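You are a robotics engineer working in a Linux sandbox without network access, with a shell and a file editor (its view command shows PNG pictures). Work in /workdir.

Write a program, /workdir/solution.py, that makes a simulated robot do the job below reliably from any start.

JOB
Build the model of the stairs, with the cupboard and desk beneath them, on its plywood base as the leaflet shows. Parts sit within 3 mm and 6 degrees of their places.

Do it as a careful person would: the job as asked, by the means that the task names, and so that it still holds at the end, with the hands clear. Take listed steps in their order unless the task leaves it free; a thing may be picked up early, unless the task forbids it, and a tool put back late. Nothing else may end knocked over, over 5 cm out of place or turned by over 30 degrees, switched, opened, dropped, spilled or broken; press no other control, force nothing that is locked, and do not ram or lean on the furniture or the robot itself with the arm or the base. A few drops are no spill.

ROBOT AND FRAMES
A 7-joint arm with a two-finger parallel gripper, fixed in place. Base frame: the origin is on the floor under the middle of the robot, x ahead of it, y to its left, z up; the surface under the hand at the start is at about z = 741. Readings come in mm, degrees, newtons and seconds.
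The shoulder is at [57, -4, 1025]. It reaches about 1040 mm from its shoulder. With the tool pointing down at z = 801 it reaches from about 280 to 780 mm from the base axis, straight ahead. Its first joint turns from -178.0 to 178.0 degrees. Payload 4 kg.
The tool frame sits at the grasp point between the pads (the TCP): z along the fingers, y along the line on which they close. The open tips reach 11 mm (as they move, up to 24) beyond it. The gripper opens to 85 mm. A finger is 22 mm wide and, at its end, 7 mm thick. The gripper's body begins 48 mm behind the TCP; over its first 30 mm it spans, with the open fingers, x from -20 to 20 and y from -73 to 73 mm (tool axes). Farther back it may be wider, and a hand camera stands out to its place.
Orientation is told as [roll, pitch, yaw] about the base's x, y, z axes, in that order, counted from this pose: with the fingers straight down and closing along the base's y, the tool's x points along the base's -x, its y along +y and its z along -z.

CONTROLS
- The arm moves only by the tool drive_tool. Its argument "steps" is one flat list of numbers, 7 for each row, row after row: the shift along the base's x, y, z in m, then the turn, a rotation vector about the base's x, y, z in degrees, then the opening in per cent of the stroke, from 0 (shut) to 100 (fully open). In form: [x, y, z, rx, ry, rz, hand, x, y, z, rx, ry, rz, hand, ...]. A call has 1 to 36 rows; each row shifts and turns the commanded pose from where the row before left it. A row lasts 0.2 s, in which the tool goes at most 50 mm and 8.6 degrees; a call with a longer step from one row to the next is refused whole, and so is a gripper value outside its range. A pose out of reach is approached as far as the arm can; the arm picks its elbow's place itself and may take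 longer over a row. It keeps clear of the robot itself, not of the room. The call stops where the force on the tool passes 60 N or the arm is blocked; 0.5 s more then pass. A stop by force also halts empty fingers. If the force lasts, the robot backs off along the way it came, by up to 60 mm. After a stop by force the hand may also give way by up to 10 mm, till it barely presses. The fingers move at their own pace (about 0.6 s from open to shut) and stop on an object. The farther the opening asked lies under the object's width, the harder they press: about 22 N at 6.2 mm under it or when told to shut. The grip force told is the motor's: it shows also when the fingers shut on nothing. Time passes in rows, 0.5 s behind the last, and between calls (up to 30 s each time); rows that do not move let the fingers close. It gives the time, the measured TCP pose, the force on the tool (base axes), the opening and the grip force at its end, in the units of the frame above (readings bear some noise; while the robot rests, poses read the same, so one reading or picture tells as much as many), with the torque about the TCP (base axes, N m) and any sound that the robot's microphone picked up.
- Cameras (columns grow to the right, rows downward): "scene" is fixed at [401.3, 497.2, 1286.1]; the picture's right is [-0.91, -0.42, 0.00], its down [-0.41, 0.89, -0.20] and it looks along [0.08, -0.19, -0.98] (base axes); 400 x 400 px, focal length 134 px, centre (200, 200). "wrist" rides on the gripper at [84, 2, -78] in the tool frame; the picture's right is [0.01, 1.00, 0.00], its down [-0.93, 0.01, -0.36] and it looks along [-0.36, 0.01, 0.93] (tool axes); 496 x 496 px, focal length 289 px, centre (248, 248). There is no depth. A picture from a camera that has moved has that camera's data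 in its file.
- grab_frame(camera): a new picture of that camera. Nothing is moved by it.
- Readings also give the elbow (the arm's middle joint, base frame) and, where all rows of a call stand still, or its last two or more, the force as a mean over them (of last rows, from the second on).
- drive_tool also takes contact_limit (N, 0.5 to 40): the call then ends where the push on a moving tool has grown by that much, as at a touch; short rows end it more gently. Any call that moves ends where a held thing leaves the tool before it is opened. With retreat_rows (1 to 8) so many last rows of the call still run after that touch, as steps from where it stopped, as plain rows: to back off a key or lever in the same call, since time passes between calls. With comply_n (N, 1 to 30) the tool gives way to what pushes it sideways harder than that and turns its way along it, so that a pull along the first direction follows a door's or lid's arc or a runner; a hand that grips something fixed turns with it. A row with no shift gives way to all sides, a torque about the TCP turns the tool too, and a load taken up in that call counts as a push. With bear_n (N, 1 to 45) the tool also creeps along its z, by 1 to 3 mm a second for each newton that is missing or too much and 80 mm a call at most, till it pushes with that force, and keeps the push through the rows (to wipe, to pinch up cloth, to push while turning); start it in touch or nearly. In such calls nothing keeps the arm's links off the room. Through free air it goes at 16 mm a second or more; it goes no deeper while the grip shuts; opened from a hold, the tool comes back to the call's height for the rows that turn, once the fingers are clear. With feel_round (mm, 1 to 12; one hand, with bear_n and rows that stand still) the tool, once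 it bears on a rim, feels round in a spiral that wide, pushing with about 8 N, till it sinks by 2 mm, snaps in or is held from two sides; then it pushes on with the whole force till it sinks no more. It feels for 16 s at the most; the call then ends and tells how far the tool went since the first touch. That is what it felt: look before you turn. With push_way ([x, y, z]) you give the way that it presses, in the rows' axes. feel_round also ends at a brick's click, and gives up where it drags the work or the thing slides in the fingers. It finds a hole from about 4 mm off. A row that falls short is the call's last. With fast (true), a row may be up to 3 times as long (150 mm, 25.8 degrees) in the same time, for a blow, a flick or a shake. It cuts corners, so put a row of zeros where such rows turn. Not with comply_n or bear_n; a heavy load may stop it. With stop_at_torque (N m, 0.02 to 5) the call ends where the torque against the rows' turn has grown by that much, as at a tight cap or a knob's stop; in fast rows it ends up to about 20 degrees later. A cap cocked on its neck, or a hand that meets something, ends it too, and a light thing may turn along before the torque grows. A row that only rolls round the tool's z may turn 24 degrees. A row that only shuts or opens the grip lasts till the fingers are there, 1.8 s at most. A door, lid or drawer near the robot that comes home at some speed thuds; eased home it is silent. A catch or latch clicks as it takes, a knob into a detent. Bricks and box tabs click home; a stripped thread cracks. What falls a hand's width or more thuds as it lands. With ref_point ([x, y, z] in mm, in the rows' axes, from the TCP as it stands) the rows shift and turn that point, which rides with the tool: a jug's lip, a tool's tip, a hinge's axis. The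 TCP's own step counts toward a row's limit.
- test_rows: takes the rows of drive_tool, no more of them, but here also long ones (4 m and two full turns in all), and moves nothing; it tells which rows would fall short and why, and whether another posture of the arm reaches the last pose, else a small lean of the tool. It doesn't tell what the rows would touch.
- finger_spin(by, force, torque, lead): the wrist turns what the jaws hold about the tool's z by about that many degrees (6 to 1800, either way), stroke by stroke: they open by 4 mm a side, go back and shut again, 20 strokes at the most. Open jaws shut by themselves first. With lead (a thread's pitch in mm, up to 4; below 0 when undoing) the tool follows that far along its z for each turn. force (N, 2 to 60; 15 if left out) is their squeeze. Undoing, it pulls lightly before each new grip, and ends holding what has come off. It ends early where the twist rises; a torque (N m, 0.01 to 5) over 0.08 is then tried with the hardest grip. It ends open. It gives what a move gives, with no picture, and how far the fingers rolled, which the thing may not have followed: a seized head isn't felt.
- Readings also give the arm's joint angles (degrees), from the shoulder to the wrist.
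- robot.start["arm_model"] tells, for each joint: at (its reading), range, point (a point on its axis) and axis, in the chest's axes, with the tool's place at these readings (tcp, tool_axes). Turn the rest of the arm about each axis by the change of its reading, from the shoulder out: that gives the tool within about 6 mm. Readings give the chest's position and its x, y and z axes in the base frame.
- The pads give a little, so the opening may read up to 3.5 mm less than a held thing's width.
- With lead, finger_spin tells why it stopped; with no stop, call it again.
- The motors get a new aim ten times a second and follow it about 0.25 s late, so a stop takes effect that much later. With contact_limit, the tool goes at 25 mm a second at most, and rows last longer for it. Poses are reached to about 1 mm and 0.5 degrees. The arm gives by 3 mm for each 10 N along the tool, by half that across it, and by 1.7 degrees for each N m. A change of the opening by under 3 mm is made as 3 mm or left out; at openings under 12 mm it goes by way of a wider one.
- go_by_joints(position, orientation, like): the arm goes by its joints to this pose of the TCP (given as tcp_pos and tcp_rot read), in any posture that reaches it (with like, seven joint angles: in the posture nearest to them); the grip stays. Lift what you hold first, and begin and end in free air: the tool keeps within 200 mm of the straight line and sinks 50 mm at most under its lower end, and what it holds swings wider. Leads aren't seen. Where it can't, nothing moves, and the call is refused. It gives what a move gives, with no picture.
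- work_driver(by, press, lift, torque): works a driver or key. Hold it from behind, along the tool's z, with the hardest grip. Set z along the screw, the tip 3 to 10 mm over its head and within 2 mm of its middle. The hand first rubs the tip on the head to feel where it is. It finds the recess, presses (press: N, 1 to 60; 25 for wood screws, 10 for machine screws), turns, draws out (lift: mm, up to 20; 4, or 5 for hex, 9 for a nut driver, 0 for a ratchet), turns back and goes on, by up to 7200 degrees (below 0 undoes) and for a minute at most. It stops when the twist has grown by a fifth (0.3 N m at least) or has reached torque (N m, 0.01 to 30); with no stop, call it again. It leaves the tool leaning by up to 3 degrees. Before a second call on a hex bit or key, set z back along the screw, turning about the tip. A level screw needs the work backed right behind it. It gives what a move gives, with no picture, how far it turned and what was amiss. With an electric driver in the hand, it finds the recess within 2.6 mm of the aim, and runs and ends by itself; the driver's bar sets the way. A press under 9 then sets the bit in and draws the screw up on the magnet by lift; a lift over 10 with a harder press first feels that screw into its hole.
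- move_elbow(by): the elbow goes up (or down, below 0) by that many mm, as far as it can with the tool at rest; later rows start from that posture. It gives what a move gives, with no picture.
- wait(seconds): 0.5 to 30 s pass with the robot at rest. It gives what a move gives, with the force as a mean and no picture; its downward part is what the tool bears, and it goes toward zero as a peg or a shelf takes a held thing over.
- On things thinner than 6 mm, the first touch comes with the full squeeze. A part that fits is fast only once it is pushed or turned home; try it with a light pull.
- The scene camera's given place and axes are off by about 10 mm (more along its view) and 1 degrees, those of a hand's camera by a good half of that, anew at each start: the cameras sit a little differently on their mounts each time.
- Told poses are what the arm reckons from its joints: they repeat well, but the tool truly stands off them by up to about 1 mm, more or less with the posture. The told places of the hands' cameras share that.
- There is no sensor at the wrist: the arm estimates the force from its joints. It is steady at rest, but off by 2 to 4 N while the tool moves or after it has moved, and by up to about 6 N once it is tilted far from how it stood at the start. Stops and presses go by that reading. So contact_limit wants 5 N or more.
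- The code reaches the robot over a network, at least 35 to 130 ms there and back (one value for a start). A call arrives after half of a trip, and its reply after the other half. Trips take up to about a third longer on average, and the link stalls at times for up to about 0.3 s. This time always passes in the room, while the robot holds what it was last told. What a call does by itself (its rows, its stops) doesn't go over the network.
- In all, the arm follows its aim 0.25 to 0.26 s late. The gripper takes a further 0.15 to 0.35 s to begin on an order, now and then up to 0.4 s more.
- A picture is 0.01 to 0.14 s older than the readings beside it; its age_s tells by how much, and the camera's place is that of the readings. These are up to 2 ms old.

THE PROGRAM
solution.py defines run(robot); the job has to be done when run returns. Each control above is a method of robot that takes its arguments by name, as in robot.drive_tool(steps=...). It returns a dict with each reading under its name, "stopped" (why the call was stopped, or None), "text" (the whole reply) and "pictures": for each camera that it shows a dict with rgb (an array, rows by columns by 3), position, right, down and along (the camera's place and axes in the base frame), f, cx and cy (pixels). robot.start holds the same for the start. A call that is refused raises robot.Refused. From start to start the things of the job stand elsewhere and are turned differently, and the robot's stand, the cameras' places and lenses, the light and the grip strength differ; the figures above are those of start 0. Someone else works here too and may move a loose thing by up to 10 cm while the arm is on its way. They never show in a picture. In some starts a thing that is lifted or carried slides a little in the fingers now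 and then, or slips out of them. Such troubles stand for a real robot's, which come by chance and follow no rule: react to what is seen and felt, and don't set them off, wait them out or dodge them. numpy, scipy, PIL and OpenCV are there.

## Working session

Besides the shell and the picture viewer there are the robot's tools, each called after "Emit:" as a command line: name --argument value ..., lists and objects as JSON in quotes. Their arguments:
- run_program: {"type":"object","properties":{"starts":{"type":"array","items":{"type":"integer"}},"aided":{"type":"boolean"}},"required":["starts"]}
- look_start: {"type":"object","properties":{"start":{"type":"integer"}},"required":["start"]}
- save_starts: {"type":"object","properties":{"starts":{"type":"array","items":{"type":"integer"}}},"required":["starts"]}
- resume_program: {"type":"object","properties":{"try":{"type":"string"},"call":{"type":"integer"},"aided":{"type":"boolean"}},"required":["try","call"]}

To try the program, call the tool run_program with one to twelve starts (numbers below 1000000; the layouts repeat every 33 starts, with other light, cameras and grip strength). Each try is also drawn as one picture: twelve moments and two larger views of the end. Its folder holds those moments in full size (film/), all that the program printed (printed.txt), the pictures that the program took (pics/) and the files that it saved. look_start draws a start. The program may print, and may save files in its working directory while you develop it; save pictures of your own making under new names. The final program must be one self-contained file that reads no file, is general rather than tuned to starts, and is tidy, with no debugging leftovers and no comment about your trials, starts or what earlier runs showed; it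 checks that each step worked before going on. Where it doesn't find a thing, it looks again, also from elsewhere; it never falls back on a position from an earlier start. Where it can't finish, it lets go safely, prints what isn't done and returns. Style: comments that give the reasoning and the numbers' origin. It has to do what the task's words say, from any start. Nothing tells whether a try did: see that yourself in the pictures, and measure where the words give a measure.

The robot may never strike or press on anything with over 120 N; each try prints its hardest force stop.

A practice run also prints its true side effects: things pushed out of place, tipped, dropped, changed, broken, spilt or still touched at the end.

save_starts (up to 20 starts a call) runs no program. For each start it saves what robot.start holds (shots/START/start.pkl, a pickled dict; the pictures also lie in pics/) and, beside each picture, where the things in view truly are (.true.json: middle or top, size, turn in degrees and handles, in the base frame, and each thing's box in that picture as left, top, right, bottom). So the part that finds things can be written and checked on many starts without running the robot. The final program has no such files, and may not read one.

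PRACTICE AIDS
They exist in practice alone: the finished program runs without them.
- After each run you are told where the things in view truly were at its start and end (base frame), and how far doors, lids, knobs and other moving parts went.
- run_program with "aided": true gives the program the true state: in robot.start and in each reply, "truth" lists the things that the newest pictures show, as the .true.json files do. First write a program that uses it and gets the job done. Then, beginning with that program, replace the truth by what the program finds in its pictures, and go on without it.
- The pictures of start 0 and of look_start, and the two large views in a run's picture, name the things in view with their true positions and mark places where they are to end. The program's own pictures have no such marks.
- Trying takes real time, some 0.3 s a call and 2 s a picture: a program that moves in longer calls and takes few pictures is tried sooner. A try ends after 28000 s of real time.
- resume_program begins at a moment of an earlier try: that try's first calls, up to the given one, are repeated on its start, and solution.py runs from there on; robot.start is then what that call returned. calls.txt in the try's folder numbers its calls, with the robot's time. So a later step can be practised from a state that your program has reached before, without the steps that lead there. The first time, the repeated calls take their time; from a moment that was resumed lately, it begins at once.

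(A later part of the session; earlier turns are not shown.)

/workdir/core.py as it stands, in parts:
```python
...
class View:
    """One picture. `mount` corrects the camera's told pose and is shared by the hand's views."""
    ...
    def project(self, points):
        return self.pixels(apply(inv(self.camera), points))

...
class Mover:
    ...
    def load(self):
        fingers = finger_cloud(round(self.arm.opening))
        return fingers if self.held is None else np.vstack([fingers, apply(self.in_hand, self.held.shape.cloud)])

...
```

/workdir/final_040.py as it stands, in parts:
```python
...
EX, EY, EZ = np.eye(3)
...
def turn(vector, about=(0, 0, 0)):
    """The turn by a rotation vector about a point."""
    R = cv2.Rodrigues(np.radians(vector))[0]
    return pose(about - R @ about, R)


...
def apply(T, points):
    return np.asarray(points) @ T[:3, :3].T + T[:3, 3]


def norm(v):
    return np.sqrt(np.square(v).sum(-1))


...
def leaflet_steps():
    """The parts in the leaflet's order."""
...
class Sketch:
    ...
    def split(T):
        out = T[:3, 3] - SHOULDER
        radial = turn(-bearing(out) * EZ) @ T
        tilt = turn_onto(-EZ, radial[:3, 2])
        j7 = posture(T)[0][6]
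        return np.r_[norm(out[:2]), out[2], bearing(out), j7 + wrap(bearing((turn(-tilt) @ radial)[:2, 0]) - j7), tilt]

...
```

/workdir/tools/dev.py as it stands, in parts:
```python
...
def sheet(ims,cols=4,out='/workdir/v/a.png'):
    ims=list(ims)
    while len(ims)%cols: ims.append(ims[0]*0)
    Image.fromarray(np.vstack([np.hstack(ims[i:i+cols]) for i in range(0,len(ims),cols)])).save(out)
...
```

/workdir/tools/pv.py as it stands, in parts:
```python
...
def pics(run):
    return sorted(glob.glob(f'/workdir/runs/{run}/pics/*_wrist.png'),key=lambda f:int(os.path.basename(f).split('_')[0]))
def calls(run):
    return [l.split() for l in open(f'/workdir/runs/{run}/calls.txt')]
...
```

Emit:
run_program --starts '[30,31,32,120,133,139,144,148,158,170]'

```text
start 30: the program ran to its end; ended at 1216 s after 565 calls; force stops 0; side effects: none; picture: runs/040_start30/film.png
truly, at the start (base frame, mm): model cupboard middle [27.0, 746.0, 771.0], turned 79.0 degrees; model desk leg middle [199.0, 543.0, 770.0], turned -29.0 degrees; model desk well middle [129.0, 834.0, 750.0], turned 87.0 degrees; model desk lid middle [40.0, 584.0, 753.0], turned 106.0 degrees; wall string middle [225.0, 642.0, 828.0], turned -140.0 degrees; open string middle [164.0, 676.0, 822.0], turned -126.0 degrees; stair tread middle [465.0, 278.0, 756.0], turned 40.0 degrees; newel post middle [401.0, 187.0, 802.0], turned -50.0 degrees; stair tread middle [542.0, 155.0, 756.0], turned 27.0 degrees; baluster middle [428.0, 155.0, 796.0], turned -50.0 degrees; stair tread middle [532.0, 305.0, 756.0], turned 27.0 degrees; stair tread middle [614.0, 207.0, 756.0], turned 43.0 degrees; baluster middle [480.0, 94.0, 796.0], turned -50.0 degrees; stair tread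 middle [599.0, 356.0, 756.0], turned 33.0 degrees; baluster middle [505.0, 63.0, 796.0], turned -50.0 degrees; stair tread middle [669.0, 260.0, 756.0], turned 25.0 degrees
truly, at the end (base frame, mm): model cupboard middle [375.0, 496.0, 789.0], turned -50.0 degrees; model desk leg middle [436.0, 424.0, 780.0], turned 130.0 degrees; model desk well middle [413.0, 451.0, 808.0], turned 130.0 degrees; model desk lid middle [411.0, 449.0, 810.0], turned -50.0 degrees; wall string middle [410.0, 517.0, 835.0], turned -50.0 degrees; open string middle [349.0, 465.0, 832.0], turned -50.0 degrees; stair tread middle [391.0, 477.0, 862.0], turned -50.0 degrees; newel post middle [283.0, 543.0, 824.0], turned 25.0 degrees; stair tread middle [313.0, 569.0, 784.0], turned -50.0 degrees; baluster middle [386.0, 421.0, 922.0], turned 10.0 degrees; stair tread middle [442.0, 416.0, 914.0], turned -50.0 degrees; baluster middle [360.0, 452.0, 896.0], turned -35.0 degrees; stair tread middle [339.0, 538.0, 810.0], turned -50.0 degrees; baluster middle [335.0, 482.0, 870.0], turned 10.0 degrees; stair tread middle [365.0, 508.0, 836.0], turned -50.0 degrees; baluster middle [309.0, 513.0, 844.0], turned -20.0 degrees
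All parts are seen in their places.

start 31: the program ran to its end; ended at 1365 s after 609 calls; force stops 0; side effects: none; picture: runs/040_start31/film.png
truly, at the start (base frame, mm): model cupboard middle [398.0, 730.0, 767.0], turned -119.0 degrees; model desk leg middle [169.0, 429.0, 766.0], turned -38.0 degrees; model desk well middle [183.0, 661.0, 746.0], turned -109.0 degrees; model desk lid middle [73.0, 544.0, 753.0], turned -53.0 degrees; wall string middle [296.0, 538.0, 824.0], turned 41.0 degrees; open string middle [260.0, 580.0, 821.0], turned 41.0 degrees; stair tread middle [527.0, 124.0, 750.0], turned 36.0 degrees; newel post middle [507.0, 54.0, 798.0], turned -49.0 degrees; stair tread middle [619.0, 43.0, 752.0], turned 46.0 degrees; stair tread middle [581.0, 183.0, 752.0], turned 43.0 degrees; stair tread middle [693.0, 99.0, 752.0], turned 31.0 degrees; stair tread middle [631.0, 246.0, 752.0], turned 33.0 degrees; stair tread middle [806.0, 232.0, 742.0], turned 54.0 degrees; newel post middle [449.0, 120.0, 798.0], turned -49.0 degrees; handrail middle [328.0, 284.0, 757.0], turned -87.0 degrees
truly, at the end (base frame, mm): model cupboard middle [449.0, 394.0, 786.0], turned -48.0 degrees; model desk leg middle [511.0, 323.0, 777.0], turned -49.0 degrees; model desk well middle [488.0, 350.0, 805.0], turned -49.0 degrees; model desk lid middle [486.0, 348.0, 807.0], turned -49.0 degrees; wall string middle [483.0, 416.0, 831.0], turned -49.0 degrees; open string middle [423.0, 363.0, 828.0], turned -49.0 degrees; stair tread middle [517.0, 316.0, 910.0], turned 131.0 degrees; newel post middle [356.0, 440.0, 820.0], turned 41.0 degrees; stair tread middle [386.0, 466.0, 780.0], turned -49.0 degrees; baluster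 middle [460.0, 320.0, 918.0], turned 11.0 degrees; stair tread middle [412.0, 436.0, 806.0], turned -49.0 degrees; baluster middle [434.0, 350.0, 892.0], turned 10.0 degrees; stair tread middle [438.0, 406.0, 832.0], turned -49.0 degrees; baluster middle [408.0, 380.0, 866.0], turned -4.0 degrees; stair tread middle [465.0, 376.0, 858.0], turned -49.0 degrees; baluster middle [382.0, 410.0, 840.0], turned -4.0 degrees
Trouble: the open string slid in the fingers.
Trouble: there is no room for the hand where it has to go.
Trouble: the tread lies a little otherwise than it seemed to.
All parts are seen in their places.

start 32: the program ran to its end; ended at 1111 s after 540 calls; force stops 0; side effects: none; picture: runs/040_start32/film.png
truly, at the start (base frame, mm): model cupboard middle [296.0, 631.0, 770.0], turned -56.0 degrees; model desk leg middle [259.0, 354.0, 769.0], turned -92.0 degrees; model desk well middle [136.0, 586.0, 749.0], turned 23.0 degrees; model desk lid middle [116.0, 472.0, 751.0], turned -60.0 degrees; wall string middle [331.0, 517.0, 827.0], turned 30.0 degrees; open string middle [350.0, 463.0, 824.0], turned 30.0 degrees; stair tread middle [512.0, 24.0, 755.0], turned 28.0 degrees; newel post middle [486.0, -86.0, 800.0], turned -60.0 degrees; stair tread middle [577.0, -86.0, 755.0], turned 49.0 degrees; stair tread middle [584.0, 72.0, 755.0], turned 45.0 degrees; stair tread middle [656.0, -43.0, 755.0], turned 31.0 degrees; stair tread middle [653.0, 103.0, 755.0], turned 28.0 degrees; baluster middle [421.0, 24.0, 794.0], turned -60.0 degrees; stair tread middle [803.0, 55.0, 745.0], turned 9.0 degrees; newel post middle [466.0, -52.0, 800.0], turned -60.0 degrees; handrail middle [318.0, 196.0, 760.0], turned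 -85.0 degrees
truly, at the end (base frame, mm): model cupboard middle [472.0, 293.0, 788.0], turned -59.0 degrees; model desk leg middle [521.0, 212.0, 779.0], turned -60.0 degrees; model desk lid middle [500.0, 241.0, 809.0], turned -60.0 degrees; wall string middle [511.0, 308.0, 834.0], turned -60.0 degrees; open string middle [441.0, 267.0, 831.0], turned -60.0 degrees; stair tread middle [465.0, 306.0, 835.0], turned -60.0 degrees; newel post middle [390.0, 355.0, 822.0], turned 61.0 degrees; stair tread middle [425.0, 375.0, 783.0], turned -60.0 degrees; baluster middle [471.0, 217.0, 920.0], turned 1.0 degrees; stair tread middle [505.0, 237.0, 887.0], turned -60.0 degrees; baluster middle [431.0, 286.0, 868.0], turned -15.0 degrees; stair tread middle [485.0, 272.0, 861.0], turned -60.0 degrees; baluster middle [451.0, 251.0, 894.0], turned 0.0 degrees; stair tread middle [445.0, 341.0, 809.0], turned -59.0 degrees; baluster middle [410.0, 321.0, 842.0], turned -30.0 degrees; stair tread middle [526.0, 203.0, 913.0], turned -60.0 degrees
Trouble: the desk well is not where it was.
All parts are seen in their places.

start 120: the program ran to its end; ended at 1152 s after 528 calls; force stops 0; side effects: none; picture: runs/040_start120/film.png
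truly, at the start (base frame, mm): model cupboard middle [263.0, 726.0, 772.0], turned -60.0 degrees; model desk leg middle [162.0, 503.0, 771.0], turned -29.0 degrees; model desk well middle [81.0, 777.0, 751.0], turned 32.0 degrees; model desk lid middle [-89.0, 550.0, 755.0], turned -163.0 degrees; wall string middle [148.0, 587.0, 828.0], turned -129.0 degrees; open string middle [105.0, 622.0, 826.0], turned -129.0 degrees; stair tread middle [413.0, 254.0, 755.0], turned 48.0 degrees; newel post middle [372.0, 203.0, 802.0], turned -39.0 degrees; stair tread middle [565.0, 151.0, 757.0], turned 48.0 degrees; baluster middle [440.0, 148.0, 796.0], turned -39.0 degrees; stair tread middle [491.0, 295.0, 757.0], turned 34.0 degrees; baluster middle [472.0, 123.0, 796.0], turned -39.0 degrees; stair tread middle [591.0, 223.0, 757.0], turned 42.0 degrees; baluster middle [503.0, 98.0, 796.0], turned -39.0 degrees; stair tread middle [550.0, 393.0, 757.0], turned 64.0 degrees; baluster middle [534.0, 73.0, 796.0], turned -39.0 degrees
truly, at the end (base frame, mm): model cupboard middle [324.0, 472.0, 790.0], turned -39.0 degrees; model desk leg middle [397.0, 413.0, 781.0], turned 142.0 degrees; model desk lid middle [368.0, 433.0, 811.0], turned -39.0 degrees; wall string middle [353.0, 500.0, 835.0], turned -39.0 degrees; open string middle [303.0, 437.0, 833.0], turned -39.0 degrees; stair tread middle [405.0, 407.0, 915.0], turned -39.0 degrees; newel post middle [224.0, 502.0, 824.0], turned 36.0 degrees; stair tread middle [311.0, 482.0, 837.0], turned -39.0 degrees; baluster middle [348.0, 401.0, 922.0], turned 21.0 degrees; stair tread middle [280.0, 507.0, 811.0], turned -39.0 degrees; baluster middle [286.0, 451.0, 870.0], turned -9.0 degrees; stair tread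 middle [373.0, 432.0, 889.0], turned -39.0 degrees; baluster middle [317.0, 426.0, 896.0], turned 6.0 degrees; stair tread middle [342.0, 457.0, 863.0], turned -39.0 degrees; baluster middle [255.0, 476.0, 844.0], turned 6.0 degrees; stair tread middle [249.0, 532.0, 785.0], turned -39.0 degrees
All parts are seen in their places.

start 133: the program ran to its end; ended at 1002 s after 500 calls; force stops 0; side effects: none; picture: runs/040_start133/film.png
truly, at the start (base frame, mm): model cupboard middle [798.0, 181.0, 760.0], turned -21.0 degrees; model desk leg middle [441.0, 30.0, 759.0], turned -127.0 degrees; model desk well middle [459.0, 264.0, 739.0], turned -28.0 degrees; model desk lid middle [658.0, 192.0, 735.0], turned -4.0 degrees; wall string middle [533.0, 141.0, 817.0], turned -4.0 degrees; open string middle [529.0, 86.0, 814.0], turned -4.0 degrees; stair tread middle [409.0, -347.0, 745.0], turned -21.0 degrees; newel post middle [339.0, -316.0, 790.0], turned -94.0 degrees; stair tread middle [405.0, -484.0, 745.0], turned -12.0 degrees; stair tread middle [493.0, -351.0, 745.0], turned 0.0 degrees; stair tread middle [492.0, -474.0, 745.0], turned 14.0 degrees; stair tread middle [563.0, -372.0, 745.0], turned 0.0 degrees; stair tread middle [574.0, -489.0, 745.0], turned 6.0 degrees; handrail middle [367.0, -117.0, 750.0], turned -127.0 degrees
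truly, at the end (base frame, mm): model cupboard middle [534.0, -123.0, 778.0], turned -94.0 degrees; model desk leg middle [527.0, -217.0, 769.0], turned -94.0 degrees; model desk lid middle [527.0, -182.0, 799.0], turned -95.0 degrees; wall string middle [574.0, -132.0, 824.0], turned -94.0 degrees; open string middle [494.0, -126.0, 821.0], turned -94.0 degrees; stair tread middle [535.0, -107.0, 825.0], turned -94.0 degrees; newel post middle [501.0, -25.0, 812.0], turned 11.0 degrees; stair tread middle [541.0, -28.0, 773.0], turned -94.0 degrees; baluster middle [489.0, -184.0, 910.0], turned -34.0 degrees; stair tread middle [529.0, -187.0, 877.0], turned -94.0 degrees; baluster middle [493.0, -144.0, 884.0], turned -34.0 degrees; stair tread middle [532.0, -147.0, 851.0], turned -94.0 degrees; baluster middle [495.0, -104.0, 858.0], turned -34.0 degrees; stair tread middle [538.0, -67.0, 799.0], turned -94.0 degrees; baluster middle [498.0, -64.0, 832.0], turned -34.0 degrees; stair tread middle [527.0, -227.0, 903.0], turned -94.0 degrees
All parts are seen in their places.

start 139: the program ran to its end; ended at 1236 s after 567 calls; force stops 0; side effects: none; picture: runs/040_start139/film.png
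truly, at the start (base frame, mm): model cupboard middle [213.0, 852.0, 762.0], turned -75.0 degrees; model desk leg middle [30.0, 499.0, 761.0], turned -70.0 degrees; model desk well middle [33.0, 765.0, 741.0], turned -105.0 degrees; model desk lid middle [-93.0, 694.0, 743.0], turned 125.0 degrees; wall string middle [127.0, 637.0, 819.0], turned -134.0 degrees; open string middle [69.0, 668.0, 813.0], turned -137.0 degrees; stair tread middle [360.0, 267.0, 744.0], turned 56.0 degrees; newel post middle [464.0, 89.0, 792.0], turned -44.0 degrees; stair tread middle [500.0, 186.0, 747.0], turned 46.0 degrees; baluster middle [377.0, 172.0, 786.0], turned -44.0 degrees; stair tread middle [455.0, 320.0, 747.0], turned 41.0 degrees; stair tread middle [570.0, 237.0, 747.0], turned 42.0 degrees; baluster middle [435.0, 117.0, 786.0], turned -44.0 degrees; stair tread middle [523.0, 380.0, 747.0], turned 39.0 degrees; baluster middle [406.0, 144.0, 786.0], turned -44.0 degrees; stair tread middle [617.0, 305.0, 747.0], turned 42.0 degrees
truly, at the end (base frame, mm): model cupboard middle [291.0, 506.0, 780.0], turned -44.0 degrees; model desk leg middle [359.0, 440.0, 771.0], turned -44.0 degrees; model desk well middle [334.0, 465.0, 799.0], turned -44.0 degrees; model desk lid middle [332.0, 463.0, 801.0], turned -44.0 degrees; wall string middle [323.0, 530.0, 826.0], turned -44.0 degrees; open string middle [267.0, 473.0, 823.0], turned -44.0 degrees; stair tread middle [366.0, 433.0, 905.0], turned 136.0 degrees; newel post middle [194.0, 544.0, 814.0], turned 46.0 degrees; stair tread middle [250.0, 544.0, 801.0], turned -44.0 degrees; baluster middle [280.0, 460.0, 886.0], turned 15.0 degrees; stair tread middle [308.0, 489.0, 853.0], turned -44.0 degrees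; baluster middle [309.0, 432.0, 912.0], turned 1.0 degrees; stair tread middle [279.0, 517.0, 827.0], turned -44.0 degrees; baluster middle [251.0, 488.0, 860.0], turned 15.0 degrees; stair tread middle [337.0, 461.0, 879.0], turned -44.0 degrees; baluster middle [223.0, 515.0, 834.0], turned -14.0 degrees
Trouble: the desk lid does not sit in its place.
Trouble: the desk lid lies a little otherwise than it seemed to.
Trouble: the handrail lies a little otherwise than it seemed to.
All parts are seen in their places.

start 144: the program ran to its end; ended at 1334 s after 603 calls; force stops 0; side effects: none; picture: runs/040_start144/film.png
truly, at the start (base frame, mm): model cupboard middle [650.0, 432.0, 761.0], turned 62.0 degrees; model desk leg middle [338.0, 264.0, 760.0], turned -80.0 degrees; model desk well middle [423.0, 444.0, 740.0], turned 121.0 degrees; model desk lid middle [520.0, 566.0, 736.0], turned -176.0 degrees; wall string middle [509.0, 368.0, 818.0], turned -2.0 degrees; open string middle [508.0, 313.0, 815.0], turned -2.0 degrees; stair tread middle [401.0, -104.0, 744.0], turned -4.0 degrees; newel post middle [332.0, -185.0, 791.0], turned -92.0 degrees; stair tread middle [395.0, -297.0, 744.0], turned -3.0 degrees; baluster middle [335.0, -97.0, 785.0], turned -92.0 degrees; stair tread middle [495.0, -132.0, 746.0], turned -7.0 degrees; baluster middle [331.0, -225.0, 785.0], turned -92.0 degrees; stair tread middle [493.0, -256.0, 746.0], turned -9.0 degrees; baluster middle [330.0, -265.0, 785.0], turned -92.0 degrees; stair tread middle [585.0, -146.0, 746.0], turned -6.0 degrees; stair tread middle [659.0, -224.0, 736.0], turned 7.0 degrees
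truly, at the end (base frame, mm): model cupboard middle [521.0, 103.0, 779.0], turned -91.0 degrees; model desk leg middle [519.0, 9.0, 770.0], turned -92.0 degrees; model desk well middle [520.0, 44.0, 798.0], turned 88.0 degrees; model desk lid middle [517.0, 44.0, 800.0], turned -92.0 degrees; wall string middle [561.0, 96.0, 825.0], turned -92.0 degrees; open string middle [481.0, 98.0, 822.0], turned -92.0 degrees; stair tread middle [519.0, 40.0, 878.0], turned -92.0 degrees; newel post middle [484.0, 201.0, 813.0], turned -1.0 degrees; stair tread middle [518.0, 0.0, 904.0], turned 88.0 degrees; baluster middle [480.0, 41.0, 911.0], turned -47.0 degrees; stair tread middle [522.0, 119.0, 826.0], turned -92.0 degrees; baluster middle [481.0, 80.0, 885.0], turned -32.0 degrees; stair tread middle [521.0, 79.0, 852.0], turned -92.0 degrees; baluster middle [482.0, 120.0, 859.0], turned -47.0 degrees; stair tread middle [524.0, 199.0, 774.0], turned -92.0 degrees; baluster middle [483.0, 160.0, 833.0], turned -47.0 degrees
Trouble: the desk well is not where it was.
Trouble: there is no room for the hand where it has to go.
All parts are seen in their places.

start 148: the program ran to its end; ended at 993 s after 500 calls; force stops 0; side effects: none; picture: runs/040_start148/film.png
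truly, at the start (base frame, mm): model cupboard middle [377.0, 794.0, 775.0], turned -130.0 degrees; model desk leg middle [124.0, 420.0, 774.0], turned -57.0 degrees; model desk lid middle [74.0, 486.0, 750.0], turned 56.0 degrees; wall string middle [247.0, 561.0, 832.0], turned -143.0 degrees; open string middle [209.0, 616.0, 829.0], turned -149.0 degrees; stair tread middle [478.0, 176.0, 760.0], turned 29.0 degrees; newel post middle [370.0, 134.0, 805.0], turned -53.0 degrees; stair tread middle [531.0, 63.0, 760.0], turned 41.0 degrees; baluster middle [424.0, 64.0, 799.0], turned -53.0 degrees; stair tread middle [535.0, 214.0, 760.0], turned 35.0 degrees; baluster middle [472.0, 0.0, 799.0], turned -53.0 degrees; stair tread middle [613.0, 96.0, 760.0], turned 37.0 degrees; baluster middle [398.0, 98.0, 799.0], turned -53.0 degrees; stair tread middle [593.0, 246.0, 760.0], turned 27.0 degrees; stair tread middle [673.0, 135.0, 760.0], turned 37.0 degrees; newel post middle [448.0, 32.0, 805.0], turned -53.0 degrees
truly, at the end (base frame, mm): model cupboard middle [389.0, 407.0, 793.0], turned -53.0 degrees; model desk leg middle [446.0, 332.0, 784.0], turned -53.0 degrees; model desk well middle [425.0, 360.0, 812.0], turned 128.0 degrees; model desk lid middle [423.0, 359.0, 814.0], turned -53.0 degrees; wall string middle [425.0, 427.0, 839.0], turned -53.0 degrees; open string middle [361.0, 378.0, 836.0], turned -53.0 degrees; stair tread middle [355.0, 452.0, 814.0], turned -53.0 degrees; newel post middle [298.0, 460.0, 827.0], turned 22.0 degrees; stair tread middle [379.0, 420.0, 840.0], turned -53.0 degrees; baluster middle [396.0, 332.0, 925.0], turned 7.0 degrees; stair tread middle [330.0, 484.0, 788.0], turned -53.0 degrees; baluster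 middle [347.0, 396.0, 873.0], turned 7.0 degrees; stair tread middle [427.0, 357.0, 892.0], turned -53.0 degrees; baluster middle [371.0, 364.0, 899.0], turned -8.0 degrees; stair tread middle [452.0, 325.0, 918.0], turned -53.0 degrees; baluster middle [323.0, 428.0, 847.0], turned -7.0 degrees
All parts are seen in their places.

start 158: the program ran to its end; ended at 1020 s after 502 calls; force stops 0; side effects: none; picture: runs/040_start158/film.png
truly, at the start (base frame, mm): model cupboard middle [49.0, 836.0, 770.0], turned -98.0 degrees; model desk leg middle [121.0, 478.0, 769.0], turned 4.0 degrees; model desk well middle [13.0, 731.0, 749.0], turned -53.0 degrees; model desk lid middle [-34.0, 614.0, 755.0], turned -46.0 degrees; wall string middle [175.0, 630.0, 826.0], turned 44.0 degrees; open string middle [137.0, 669.0, 824.0], turned 44.0 degrees; stair tread middle [431.0, 261.0, 755.0], turned 45.0 degrees; newel post middle [413.0, 158.0, 800.0], turned -46.0 degrees; stair tread middle [528.0, 175.0, 755.0], turned 45.0 degrees; baluster middle [469.0, 101.0, 794.0], turned -46.0 degrees; stair tread middle [495.0, 306.0, 755.0], turned 29.0 degrees; baluster middle [383.0, 188.0, 794.0], turned -46.0 degrees; stair tread middle [599.0, 220.0, 755.0], turned 57.0 degrees; baluster middle [351.0, 221.0, 794.0], turned -46.0 degrees; stair tread middle [554.0, 377.0, 755.0], turned 34.0 degrees; baluster middle [441.0, 130.0, 794.0], turned -46.0 degrees
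truly, at the end (base frame, mm): model cupboard middle [336.0, 494.0, 788.0], turned -46.0 degrees; model desk leg middle [402.0, 427.0, 779.0], turned -46.0 degrees; model desk lid middle [375.0, 450.0, 809.0], turned -46.0 degrees; wall string middle [369.0, 519.0, 833.0], turned -46.0 degrees; open string middle [311.0, 462.0, 831.0], turned -46.0 degrees; stair tread middle [269.0, 563.0, 783.0], turned -46.0 degrees; newel post middle [380.0, 392.0, 952.0], turned -32.0 degrees; stair tread middle [324.0, 506.0, 835.0], turned -46.0 degrees; baluster middle [296.0, 478.0, 868.0], turned 14.0 degrees; stair tread middle [297.0, 535.0, 809.0], turned -46.0 degrees; baluster middle [352.0, 421.0, 920.0], turned 14.0 degrees; stair tread middle [380.0, 449.0, 887.0], turned -46.0 degrees; baluster middle [268.0, 507.0, 842.0], turned -46.0 degrees; stair tread middle [352.0, 478.0, 861.0], turned -46.0 degrees; baluster middle [324.0, 450.0, 894.0], turned 13.0 degrees; stair tread middle [408.0, 421.0, 913.0], turned -45.0 degrees
All parts are seen in their places.

start 170: the program ran to its end; ended at 1181 s after 377 calls; force stops 0; side effects: none; picture: runs/040_start170/film.png
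truly, at the start (base frame, mm): model cupboard middle [167.0, 731.0, 772.0], turned -138.0 degrees; model desk leg middle [76.0, 387.0, 771.0], turned -22.0 degrees; model desk well middle [77.0, 644.0, 751.0], turned -129.0 degrees; model desk lid middle [-24.0, 518.0, 756.0], turned -107.0 degrees; wall string middle [185.0, 541.0, 828.0], turned -127.0 degrees; open string middle [114.0, 579.0, 823.0], turned -126.0 degrees; stair tread middle [496.0, 215.0, 757.0], turned 68.0 degrees; newel post middle [488.0, 109.0, 802.0], turned -37.0 degrees; stair tread middle [600.0, 131.0, 757.0], turned 40.0 degrees; baluster middle [418.0, 162.0, 796.0], turned -37.0 degrees; stair tread middle [565.0, 279.0, 757.0], turned 59.0 degrees; baluster middle [455.0, 134.0, 796.0], turned -37.0 degrees; stair tread middle [645.0, 171.0, 757.0], turned 39.0 degrees; baluster middle [552.0, 60.0, 796.0], turned -37.0 degrees; stair tread middle [596.0, 347.0, 757.0], turned 67.0 degrees; baluster middle [584.0, 36.0, 796.0], turned -37.0 degrees
truly, at the end (base frame, mm): model cupboard middle [363.0, 430.0, 790.0], turned -37.0 degrees; model desk leg middle [439.0, 373.0, 781.0], turned 143.0 degrees; model desk well middle [410.0, 394.0, 809.0], turned 143.0 degrees; model desk lid middle [200.0, 499.0, 752.0], turned -124.0 degrees; wall string middle [184.0, 541.0, 828.0], turned -127.0 degrees; open string middle [114.0, 579.0, 823.0], turned -126.0 degrees; stair tread middle [496.0, 215.0, 757.0], turned 68.0 degrees; newel post middle [488.0, 109.0, 802.0], turned -37.0 degrees; stair tread middle [600.0, 131.0, 757.0], turned 40.0 degrees; baluster middle [418.0, 162.0, 796.0], turned -37.0 degrees; stair tread middle [565.0, 279.0, 757.0], turned 59.0 degrees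; baluster middle [455.0, 134.0, 796.0], turned -37.0 degrees; stair tread middle [645.0, 171.0, 757.0], turned 39.0 degrees; baluster middle [552.0, 60.0, 796.0], turned -37.0 degrees; stair tread middle [596.0, 347.0, 757.0], turned 67.0 degrees; baluster middle [584.0, 36.0, 796.0], turned -37.0 degrees
Trouble: the desk lid slipped out of the fingers.
Trouble: the desk lid lies where the hand cannot take it.
Trouble: the desk lid is not where it was.
Trouble: the desk lid is not where it was.
Trouble: the desk lid lies a little otherwise than it seemed to.
Trouble: the desk lid lies a little otherwise than it seemed to.
Trouble: the desk lid lies a little otherwise than it seemed to.
Trouble: the desk lid lies a little otherwise than it seemed to.
Trouble: the desk lid lies a little otherwise than it seemed to.
Stopped: the desk lid could not be fitted.
Not done; still to be fitted: desk lid, wall string, open string, tread, tread, tread, tread, tread, tread, baluster, baluster, baluster, baluster, newel post, newel post, handrail.
```

```bash
cd /workdir; cat tools/hr.py; cat tools/pv.py; cd tools; OMP_NUM_THREADS=1 python3 hr.py 040 30:410,517,835,-50 31:483,416,831,-49 32:511,308,834,-60 120:353,500,835,-39 133:574,-132,824,-94 139:323,530,826,-44 144:561,96,825,-92 148:425,427,839,-53 158:369,519,833,-46
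```

```text
# close-ups of both handrail ends in the last pictures of final-file runs. args: RUN start:x,y,z,turn (true wall string middle) ...
import sys
from pv import *
ims=[]
for a in sys.argv[2:]:
    s,v=a.split(':');x,y,z,t=map(float,v.split(','));M=shift(x,y,z)@turn(t*EZ)@shift(0,-40,-74)
    V=[View(dict(json.load(open(f[:-3]+'json')),rgb=np.array(Image.open(f).convert('RGB')))) for f in pics(f'{sys.argv[1]}_start{s}')[-7:]]
    for name,p in (('upper',(98,-40,240)),('lower',(-102,-40,110))):
        P=apply(M,p);ok=[v for v in V if (abs(v.project(P)-248)<215).all() and v.project(P)[1]<300]
        ok.sort(key=lambda v:abs(unit(v.eye-P)[2])+norm(v.eye-P)/600+0.4*abs(unit(v.eye-P)@M[:3,0]))
        v=ok[0];c=v.project(P);h=v.f*32/norm(v.eye-P);k=300/(2*h)
        im=cv2.warpAffine(v.rgb,np.array([[k,0,-(c[0]-h)*k],[0,k,-(c[1]-h)*k]]),(300,300),flags=cv2.INTER_CUBIC)
        im=(255*(im/255.)**0.7).astype(np.uint8);cv2.putText(im,f'{s} {name}',(3,16),0,.55,(255,255,0),1);ims.append(im)
sheet(ims,6)
# pictures of a final-file run: python3 pv.py RUN first last [crop]
import sys,glob,os,json
from dev import *
def pics(run):
    return sorted(glob.glob(f'/workdir/runs/{run}/pics/*_wrist.png'),key=lambda f:int(os.path.basename(f).split('_')[0]))
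def calls(run):
    return [l.split() for l in open(f'/workdir/runs/{run}/calls.txt')]
if __name__=='__main__':
    run=sys.argv[1];P=pics(run);G=[c for c in calls(run) if c[-1]=='grab_frame']
    print(len(P),len(G))
    G=G[len(G)-len(P):] if len(G)>=len(P) else [['0','0']]*(len(P)-len(G))+G
    ims=[]
    for f,g in zip(P,G):
        if int(sys.argv[2])<=int(g[0])<=int(sys.argv[3]):
            im=np.array(Image.open(f).convert('RGB'));im=cv2.resize(im,(496,496));cv2.putText(im,f'{os.path.basename(f)} call {g[0]} {g[1]}s',(3,14),0,.5,(255,255,0),1);ims.append(im)
    sheet(ims,4)
```

View /workdir/v/a.png

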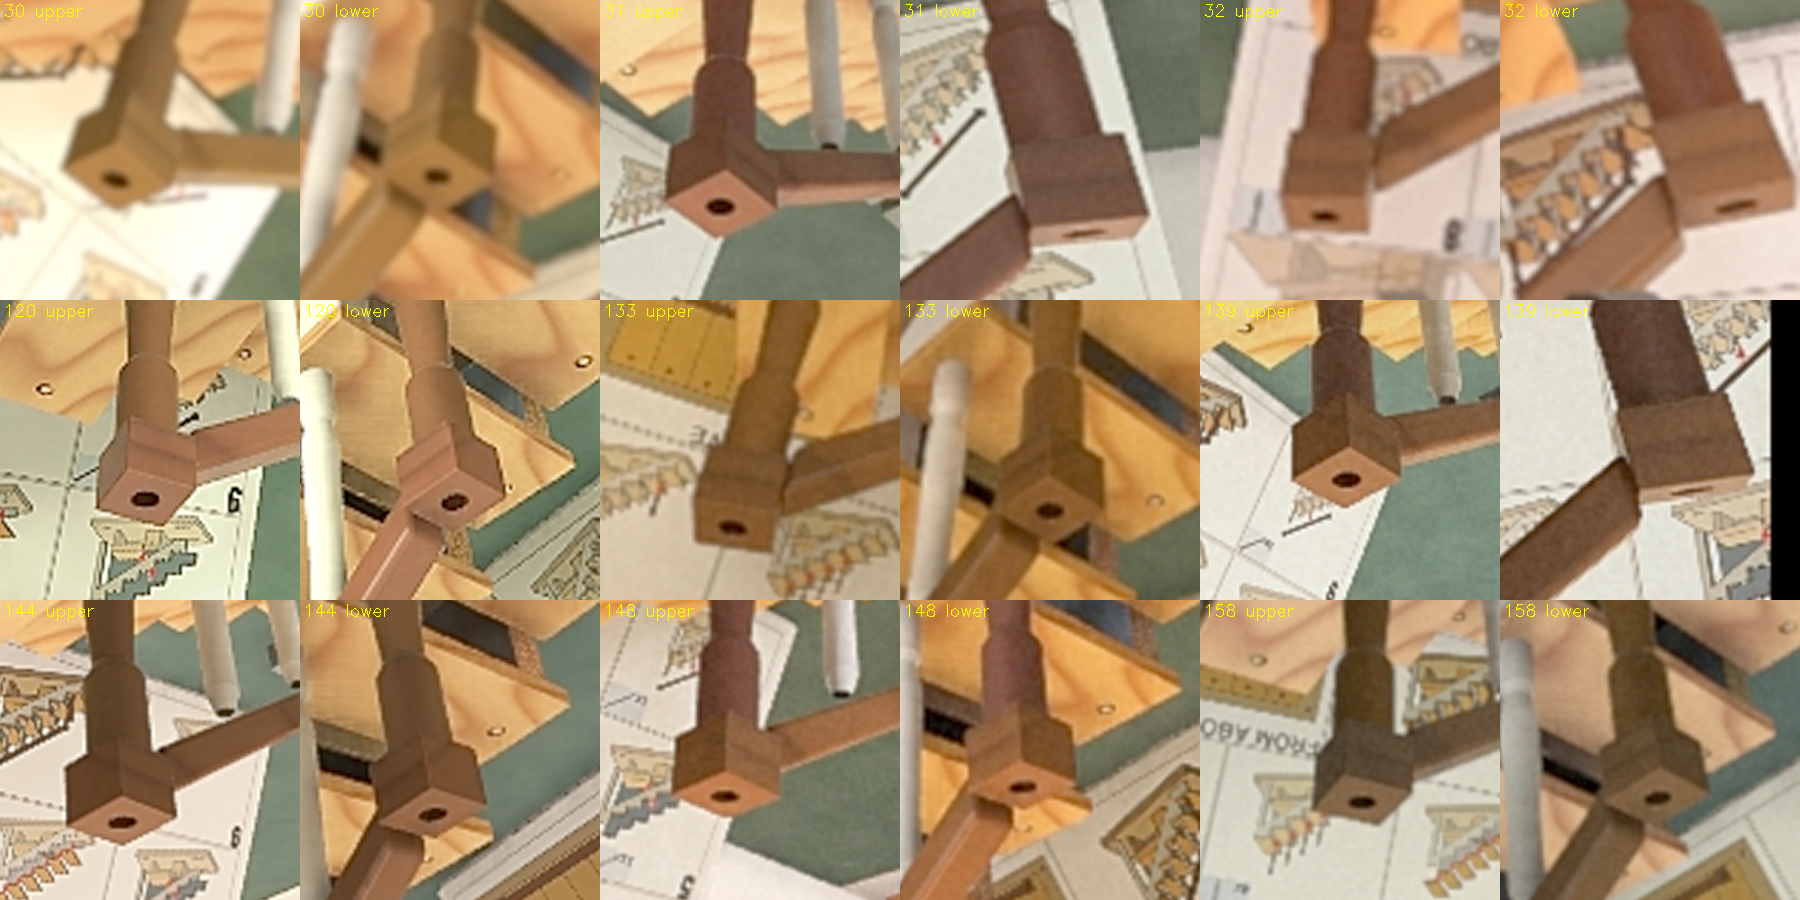

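View /workdir/runs/040_start170/film.png

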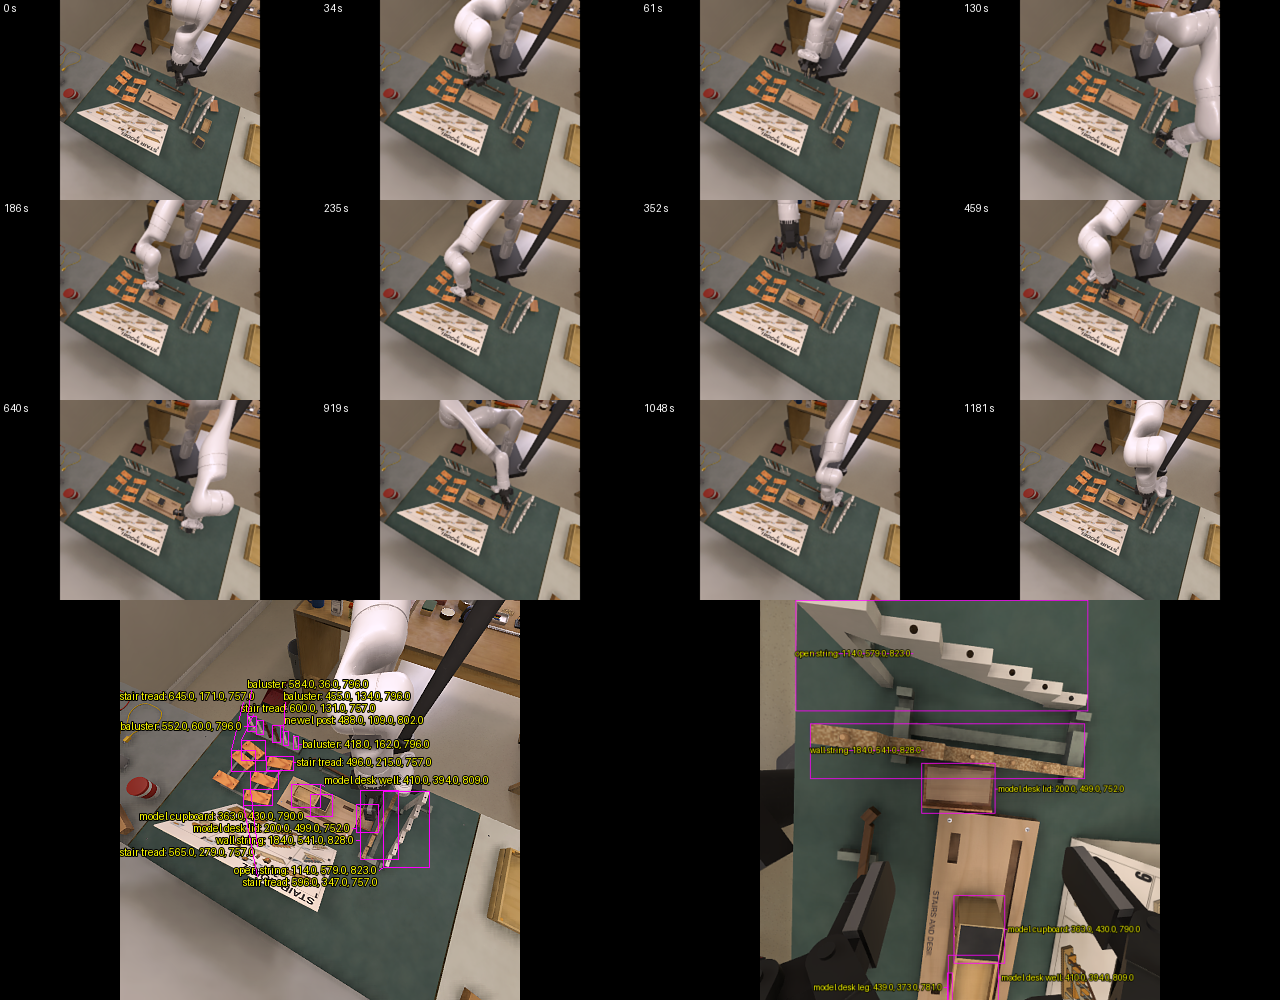

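```bash
cd /workdir; ls runs/040_start170; cd tools; cat > end040.py <<'E'
from dev import *
E={30:(-50,"375,496,789 436,424,780 413,451,808 411,449,810 410,517,835 349,465,832 391,477,862 283,543,824 313,569,784 386,421,922 442,416,914 360,452,896 339,538,810 335,482,870 365,508,836 309,513,844"),
31:(-49,"449,394,786 511,323,777 488,350,805 486,348,807 483,416,831 423,363,828 517,316,910 356,440,820 386,466,780 460,320,918 412,436,806 434,350,892 438,406,832 408,380,866 465,376,858 382,410,840"),
32:(-60,"472,293,788 521,212,779 500,241,809 511,308,834 441,267,831 465,306,835 390,355,822 425,375,783 471,217,920 505,237,887 431,286,868 485,272,861 451,251,894 445,341,809 410,321,842 526,203,913"),
120:(-39,"324,472,790 397,413,781 368,433,811 353,500,835 303,437,833 405,407,915 224,502,824 311,482,837 348,401,922 280,507,811 286,451,870 373,432,889 317,426,896 342,457,863 255,476,844 249,532,785"),
133:(-94,"534,-123,778 527,-217,769 527,-182,799 574,-132,824 494,-126,821 535,-107,825 501,-25,812 541,-28,773 489,-184,910 529,-187,877 493,-144,884 532,-147,851 495,-104,858 538,-67,799 498,-64,832 527,-227,903"),
139:(-44,"291,506,780 359,440,771 334,465,799 332,463,801 323,530,826 267,473,823 366,433,905 194,544,814 250,544,801 280,460,886 308,489,853 309,432,912 279,517,827 251,488,860 337,461,879 223,515,834"),
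144:(-92,"521,103,779 519,9,770 520,44,798 517,44,800 561,96,825 481,98,822 519,40,878 484,201,813 518,0,904 480,41,911 522,119,826 481,80,885 521,79,852 482,120,859 524,199,774 483,160,833"),
148:(-53,"389,407,793 446,332,784 425,360,812 423,359,814 425,427,839 361,378,836 355,452,814 298,460,827 379,420,840 396,332,925 330,484,788 347,396,873 427,357,892 371,364,899 452,325,918 323,428,847"),
158:(-46,"336,494,788 402,427,779 375,450,809 369,519,833 311,462,831 269,563,783 380,392,952 324,506,835 296,478,868 297,535,809 352,421,920 380,449,887 268,507,842 352,478,861 324,450,894 408,421,913")}
C=np.array([apply(p.place,p.shape.centre) for p in leaflet_steps()])
for s,(t,x) in E.items():
    P=np.array([list(map(float,p.split(','))) for p in x.split()]);best=[]
    for a in np.arange(t-.6,t+.61,.1):
        Q=apply(turn(a*EZ),C);Q=Q-Q[0]+P[0];k=norm(P[:,None]-Q).argmin(1);d=P-Q[k];d-=d.mean(0);best.append((norm(d).max().round(1),len(set(k))))
    print(s,'worst mm, distinct parts',*min(best))
E
OMP_NUM_THREADS=1 python3 end040.py; grep -n grab_frame ../runs/040_start170/calls.txt | awk '{print $1,$2}' | tr '\n' ' ' | cut -c1-2500
```

```text
calls.txt
film
film.png
pics
printed.txt
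solution.py
30 worst mm, distinct parts 0.7 16
31 worst mm, distinct parts 1.1 16
32 worst mm, distinct parts 1.2 16
120 worst mm, distinct parts 1.0 16
133 worst mm, distinct parts 0.7 16
139 worst mm, distinct parts 0.9 16
144 worst mm, distinct parts 0.9 16
148 worst mm, distinct parts 1.0 16
158 worst mm, distinct parts 1.1 16
1:1 0.0 2:2 0.1 6:6 14.5 8:8 20.3 10:10 24.7 12:12 27.6 14:14 34.5 16:16 37.4 18:18 39.3 20:20 42.9 22:22 46.4 31:31 62.8 33:33 65.2 35:35 67.4 37:37 69.7 39:39 71.7 41:41 73.9 43:43 76.2 45:45 78.2 47:47 80.4 49:49 82.4 51:51 84.9 53:53 86.7 55:55 123.5 58:58 130.3 63:63 140.2 66:66 148.4 68:68 149.9 74:74 158.0 77:77 164.8 80:80 169.6 85:85 177.4 88:88 187.4 90:90 188.8 96:96 196.7 99:99 203.9 102:102 209.3 107:107 223.2 109:109 230.0 111:111 231.6 117:117 239.3 120:120 247.1 123:123 252.2 128:128 264.3 133:133 276.9 135:135 279.6 137:137 283.4 139:139 301.0 141:141 304.2 143:143 307.5 146:146 320.4 148:148 322.3 150:150 330.1 152:152 332.3 155:155 353.5 157:157 354.9 160:160 364.4 163:163 383.0 165:165 386.3 167:167 389.5 170:170 400.6 172:172 402.5 174:174 410.2 176:176 414.3 178:178 420.0 181:181 425.4 185:185 431.6 187:187 433.0 190:190 442.6 192:192 459.4 194:194 462.6 196:196 465.9 199:199 475.5 201:201 478.8 203:203 486.4 205:205 490.4 207:207 496.6 210:210 502.2 214:214 513.0 216:216 514.4 219:219 524.2 221:221 543.4 223:223 546.7 225:225 550.7 228:228 563.4 230:230 566.6 232:232 574.2 234:234 578.2 237:237 598.0 244:244 609.5 246:246 612.7 248:248 616.2 250:250 636.7 252:252 639.9 254:254 643.7 258:258 669.6 265:265 687.2 267:267 690.4 269:269 695.3 271:271 713.6 273:273 716.9 275:275 722.5 278:278 745.4 281:281 784.8 284:284 799.6 291:291 813.9 293:293 817.1 295:295 820.8 297:297 838.7 299:299 842.4 301:301 847.6 304:304 870.0 307:307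 908.9 311:311 926.2 321:321 952.4 323:323 955.6 325:325 960.5 327:327 980.8 329:329 985.1 332:332 991.0 335:335 1017.0 338:338 1051.8 345:345 1068.2 347:347 1071.4 349:349 1073.1 351:351 1089.0 353:353 1093.3 355:355 1097.7 359:359 1127.5 366:366 1141.8 368:368 1145.1 370:370 1146.7 372:372 1163.2 374:374 1166.5 376:376 1172.2 
```

```bash
cd /workdir/tools; cat > t71.py <<'E'
from pv import *
run='040_start170';P=pics(run);G=[c for c in calls(run) if c[-1]=='grab_frame']
G=G[len(G)-len(P):] if len(G)>=len(P) else [['0','0']]*(len(P)-len(G))+G
V={int(g[0]):View(dict(json.load(open(f[:-3]+'json')),rgb=np.array(Image.open(f).convert('RGB')))) for f,g in zip(P,G)}
if __name__=='__main__':
    ims=[];X=np.array([205,495,755.])
    for c in (141,165,223,252,273,299,329,353,374,311,321,376):
        v=V[c];u=v.project(X);h=v.f*95/norm(v.eye-X);k=400/(2*h)
        im=cv2.warpAffine(v.rgb,np.array([[k,0,-(u[0]-h)*k],[0,k,-(u[1]-h)*k]]),(400,400),flags=cv2.INTER_CUBIC)
        im=(255*(im/255.)**0.7).astype(np.uint8);cv2.putText(im,str(c),(3,16),0,.55,(255,255,0),1);ims.append(im)
    sheet(ims,4)
E
OMP_NUM_THREADS=1 python3 t71.py
```

```text
(no output)
```

View /workdir/v/a.png

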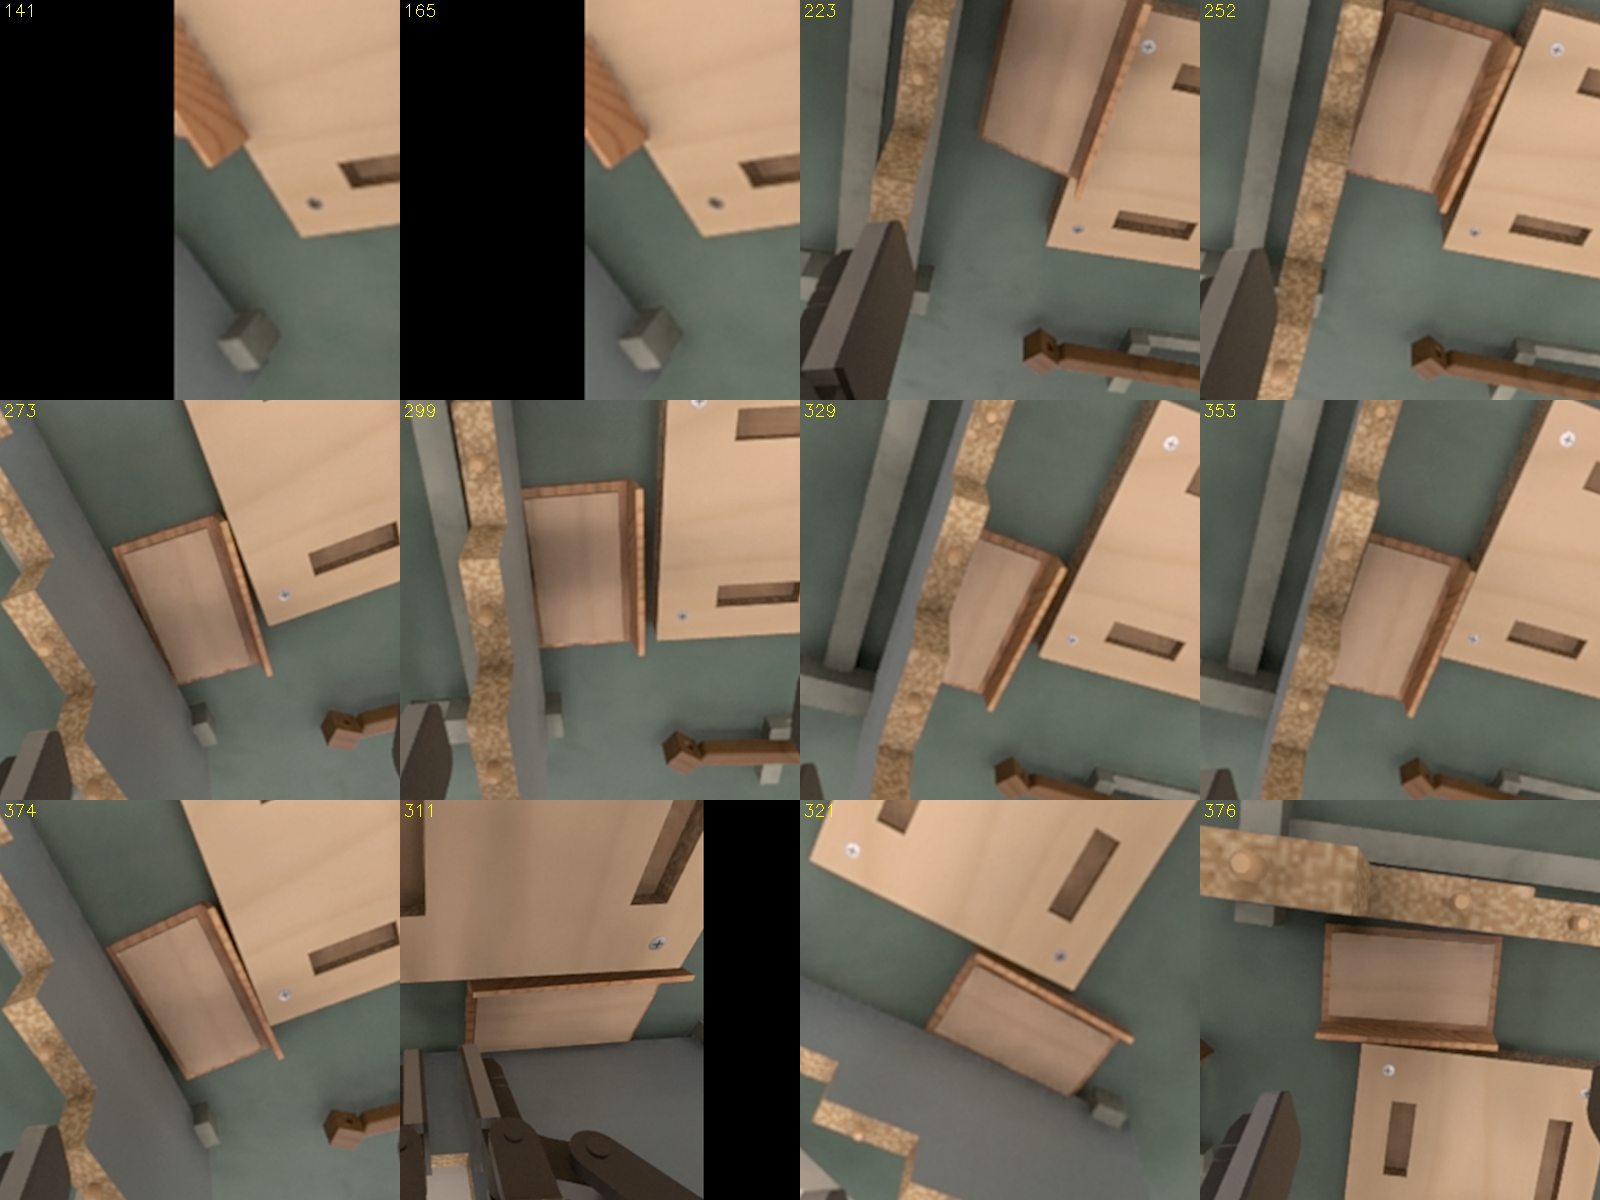

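```bash
cd /workdir/tools; head -50 land.py; echo ------; head -40 dr3.py; echo -----; head -30 t62.py; ls ../runs | tail -40 | tr '\n' ' '; ls ../runs/*/log.pkl | grep -E "start(5|38|71|104)/"
```

```text
import glob,re,sys,numpy as np
for d in sorted(sum((glob.glob(f'/workdir/runs/{a}*') for a in sys.argv[1:]),[])):
    H=[];Dn=[];n=0
    for l in open(d+'/notes.txt'):
        if l.startswith('pick'): n=0
        if l.startswith((' hover',' down')):
            v=[float(x) for x in re.search(r'\((.*?)\)',l)[1].replace('|','').split()]
            if l.startswith(' hover'): n+=1;h=v
            elif 2<=n<=4 and v[2]>-3 and h[2]<18: H.append(h);Dn.append(v)
    H=np.array(H);Dn=np.array(Dn);r=lambda A:np.sqrt((A[:,[0,1,3,4,5]]**2).mean(0)).round(2)
    print(d[-12:],len(H),r(H),r(Dn),r(H-Dn))
------
# where drops happened and where the part was found
from dev import *
import glob,re
for d in sorted(sum([glob.glob(f'/workdir/runs/{a}*') for a in sys.argv[1:]],[])):
    L=open(d+'/notes.txt').read().split('\n');C=None
    for i,l in enumerate(L):
        if l.startswith('pick'): ip=i
        if 'TROUBLE' in l and 'slipped' in l:
            C=C or pickle.load(open(d+'/log.pkl','rb'))['check'];c=C[L[i+1].split()[2]];o=c['own'];B=inv(o['base'])
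            h=[x for x in L[i:i+12] if x.startswith(' hunt')]
            print(d.split('/')[-1],l.split()[2:4],'from',(B@o['taken'][0])[:3,3].round(),'stop',(B@c['aim']@o['in_hand'])[:3,3].round(),re.search(r'row \d+',L[i-1]+' row 0')[0],'found',h[min(1,len(h)-1)].split(']')[1] if h else '')
-----
from dev import *
import core,multiprocessing as mp
ECHO[0]=False
def job(a):
    run,X,sg,k=a
    b,D,V=offline(run,'12');del D,V
    for p in b.parts[:k]: p.pose,p.fitted=b.base@p.place,True
    p=b.parts[k];p.pose=b.top@shift(X,-64.2-p.shape.high[0])@turn((0 if sg else 180)*EZ)@p.kind.faces[0]
    t=time.time()
    if b.grip_cost(p,p.pose,b.any_prospect(p))<np.inf: return a,'grip',0
    used=[];pk=b.pokes
    def pokes(*a):
        for s in pk(*a): used.append(s);yield s
    b.pokes=pokes
    for sure in (True,False):
        r=b.plan_nudge(p,sure)
        if r: return a,('poke' if any(r[1] is s for s in used) else 'drag' if r[1].presses else 'push')+'?'*(not sure),time.time()-t
    return a,'NONE',time.time()-t
runs=sys.argv[1:];XS=(-90,-45,0,35,70,110)
for r in runs:
    for k in (15,17):
        print(r,k,*['%s(%.0f)'%job((r,X,i%2,k))[1:] for i,X in enumerate(XS)],flush=True)
034_start81 035_start101 036_start101 036_start103 036_start104 036_start105 037_start20 037_start21 037_start22 037_start23 037_start24 037_start25 037_start26 037_start27 037_start28 037_start29 038_start26 038_start53 038_start54 038_start55 038_start56 038_start57 038_start58 038_start59 039_start1 039_start2 039_start26 039_start3 039_start4 039_start55 040_start120 040_start133 040_start139 040_start144 040_start148 040_start158 040_start170 040_start30 040_start31 040_start32 ../runs/011_start5/log.pkl
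../runs/021_start38/log.pkl
../runs/024_start38/log.pkl
../runs/029_start71/log.pkl
../runs/036_start104/log.pkl
```

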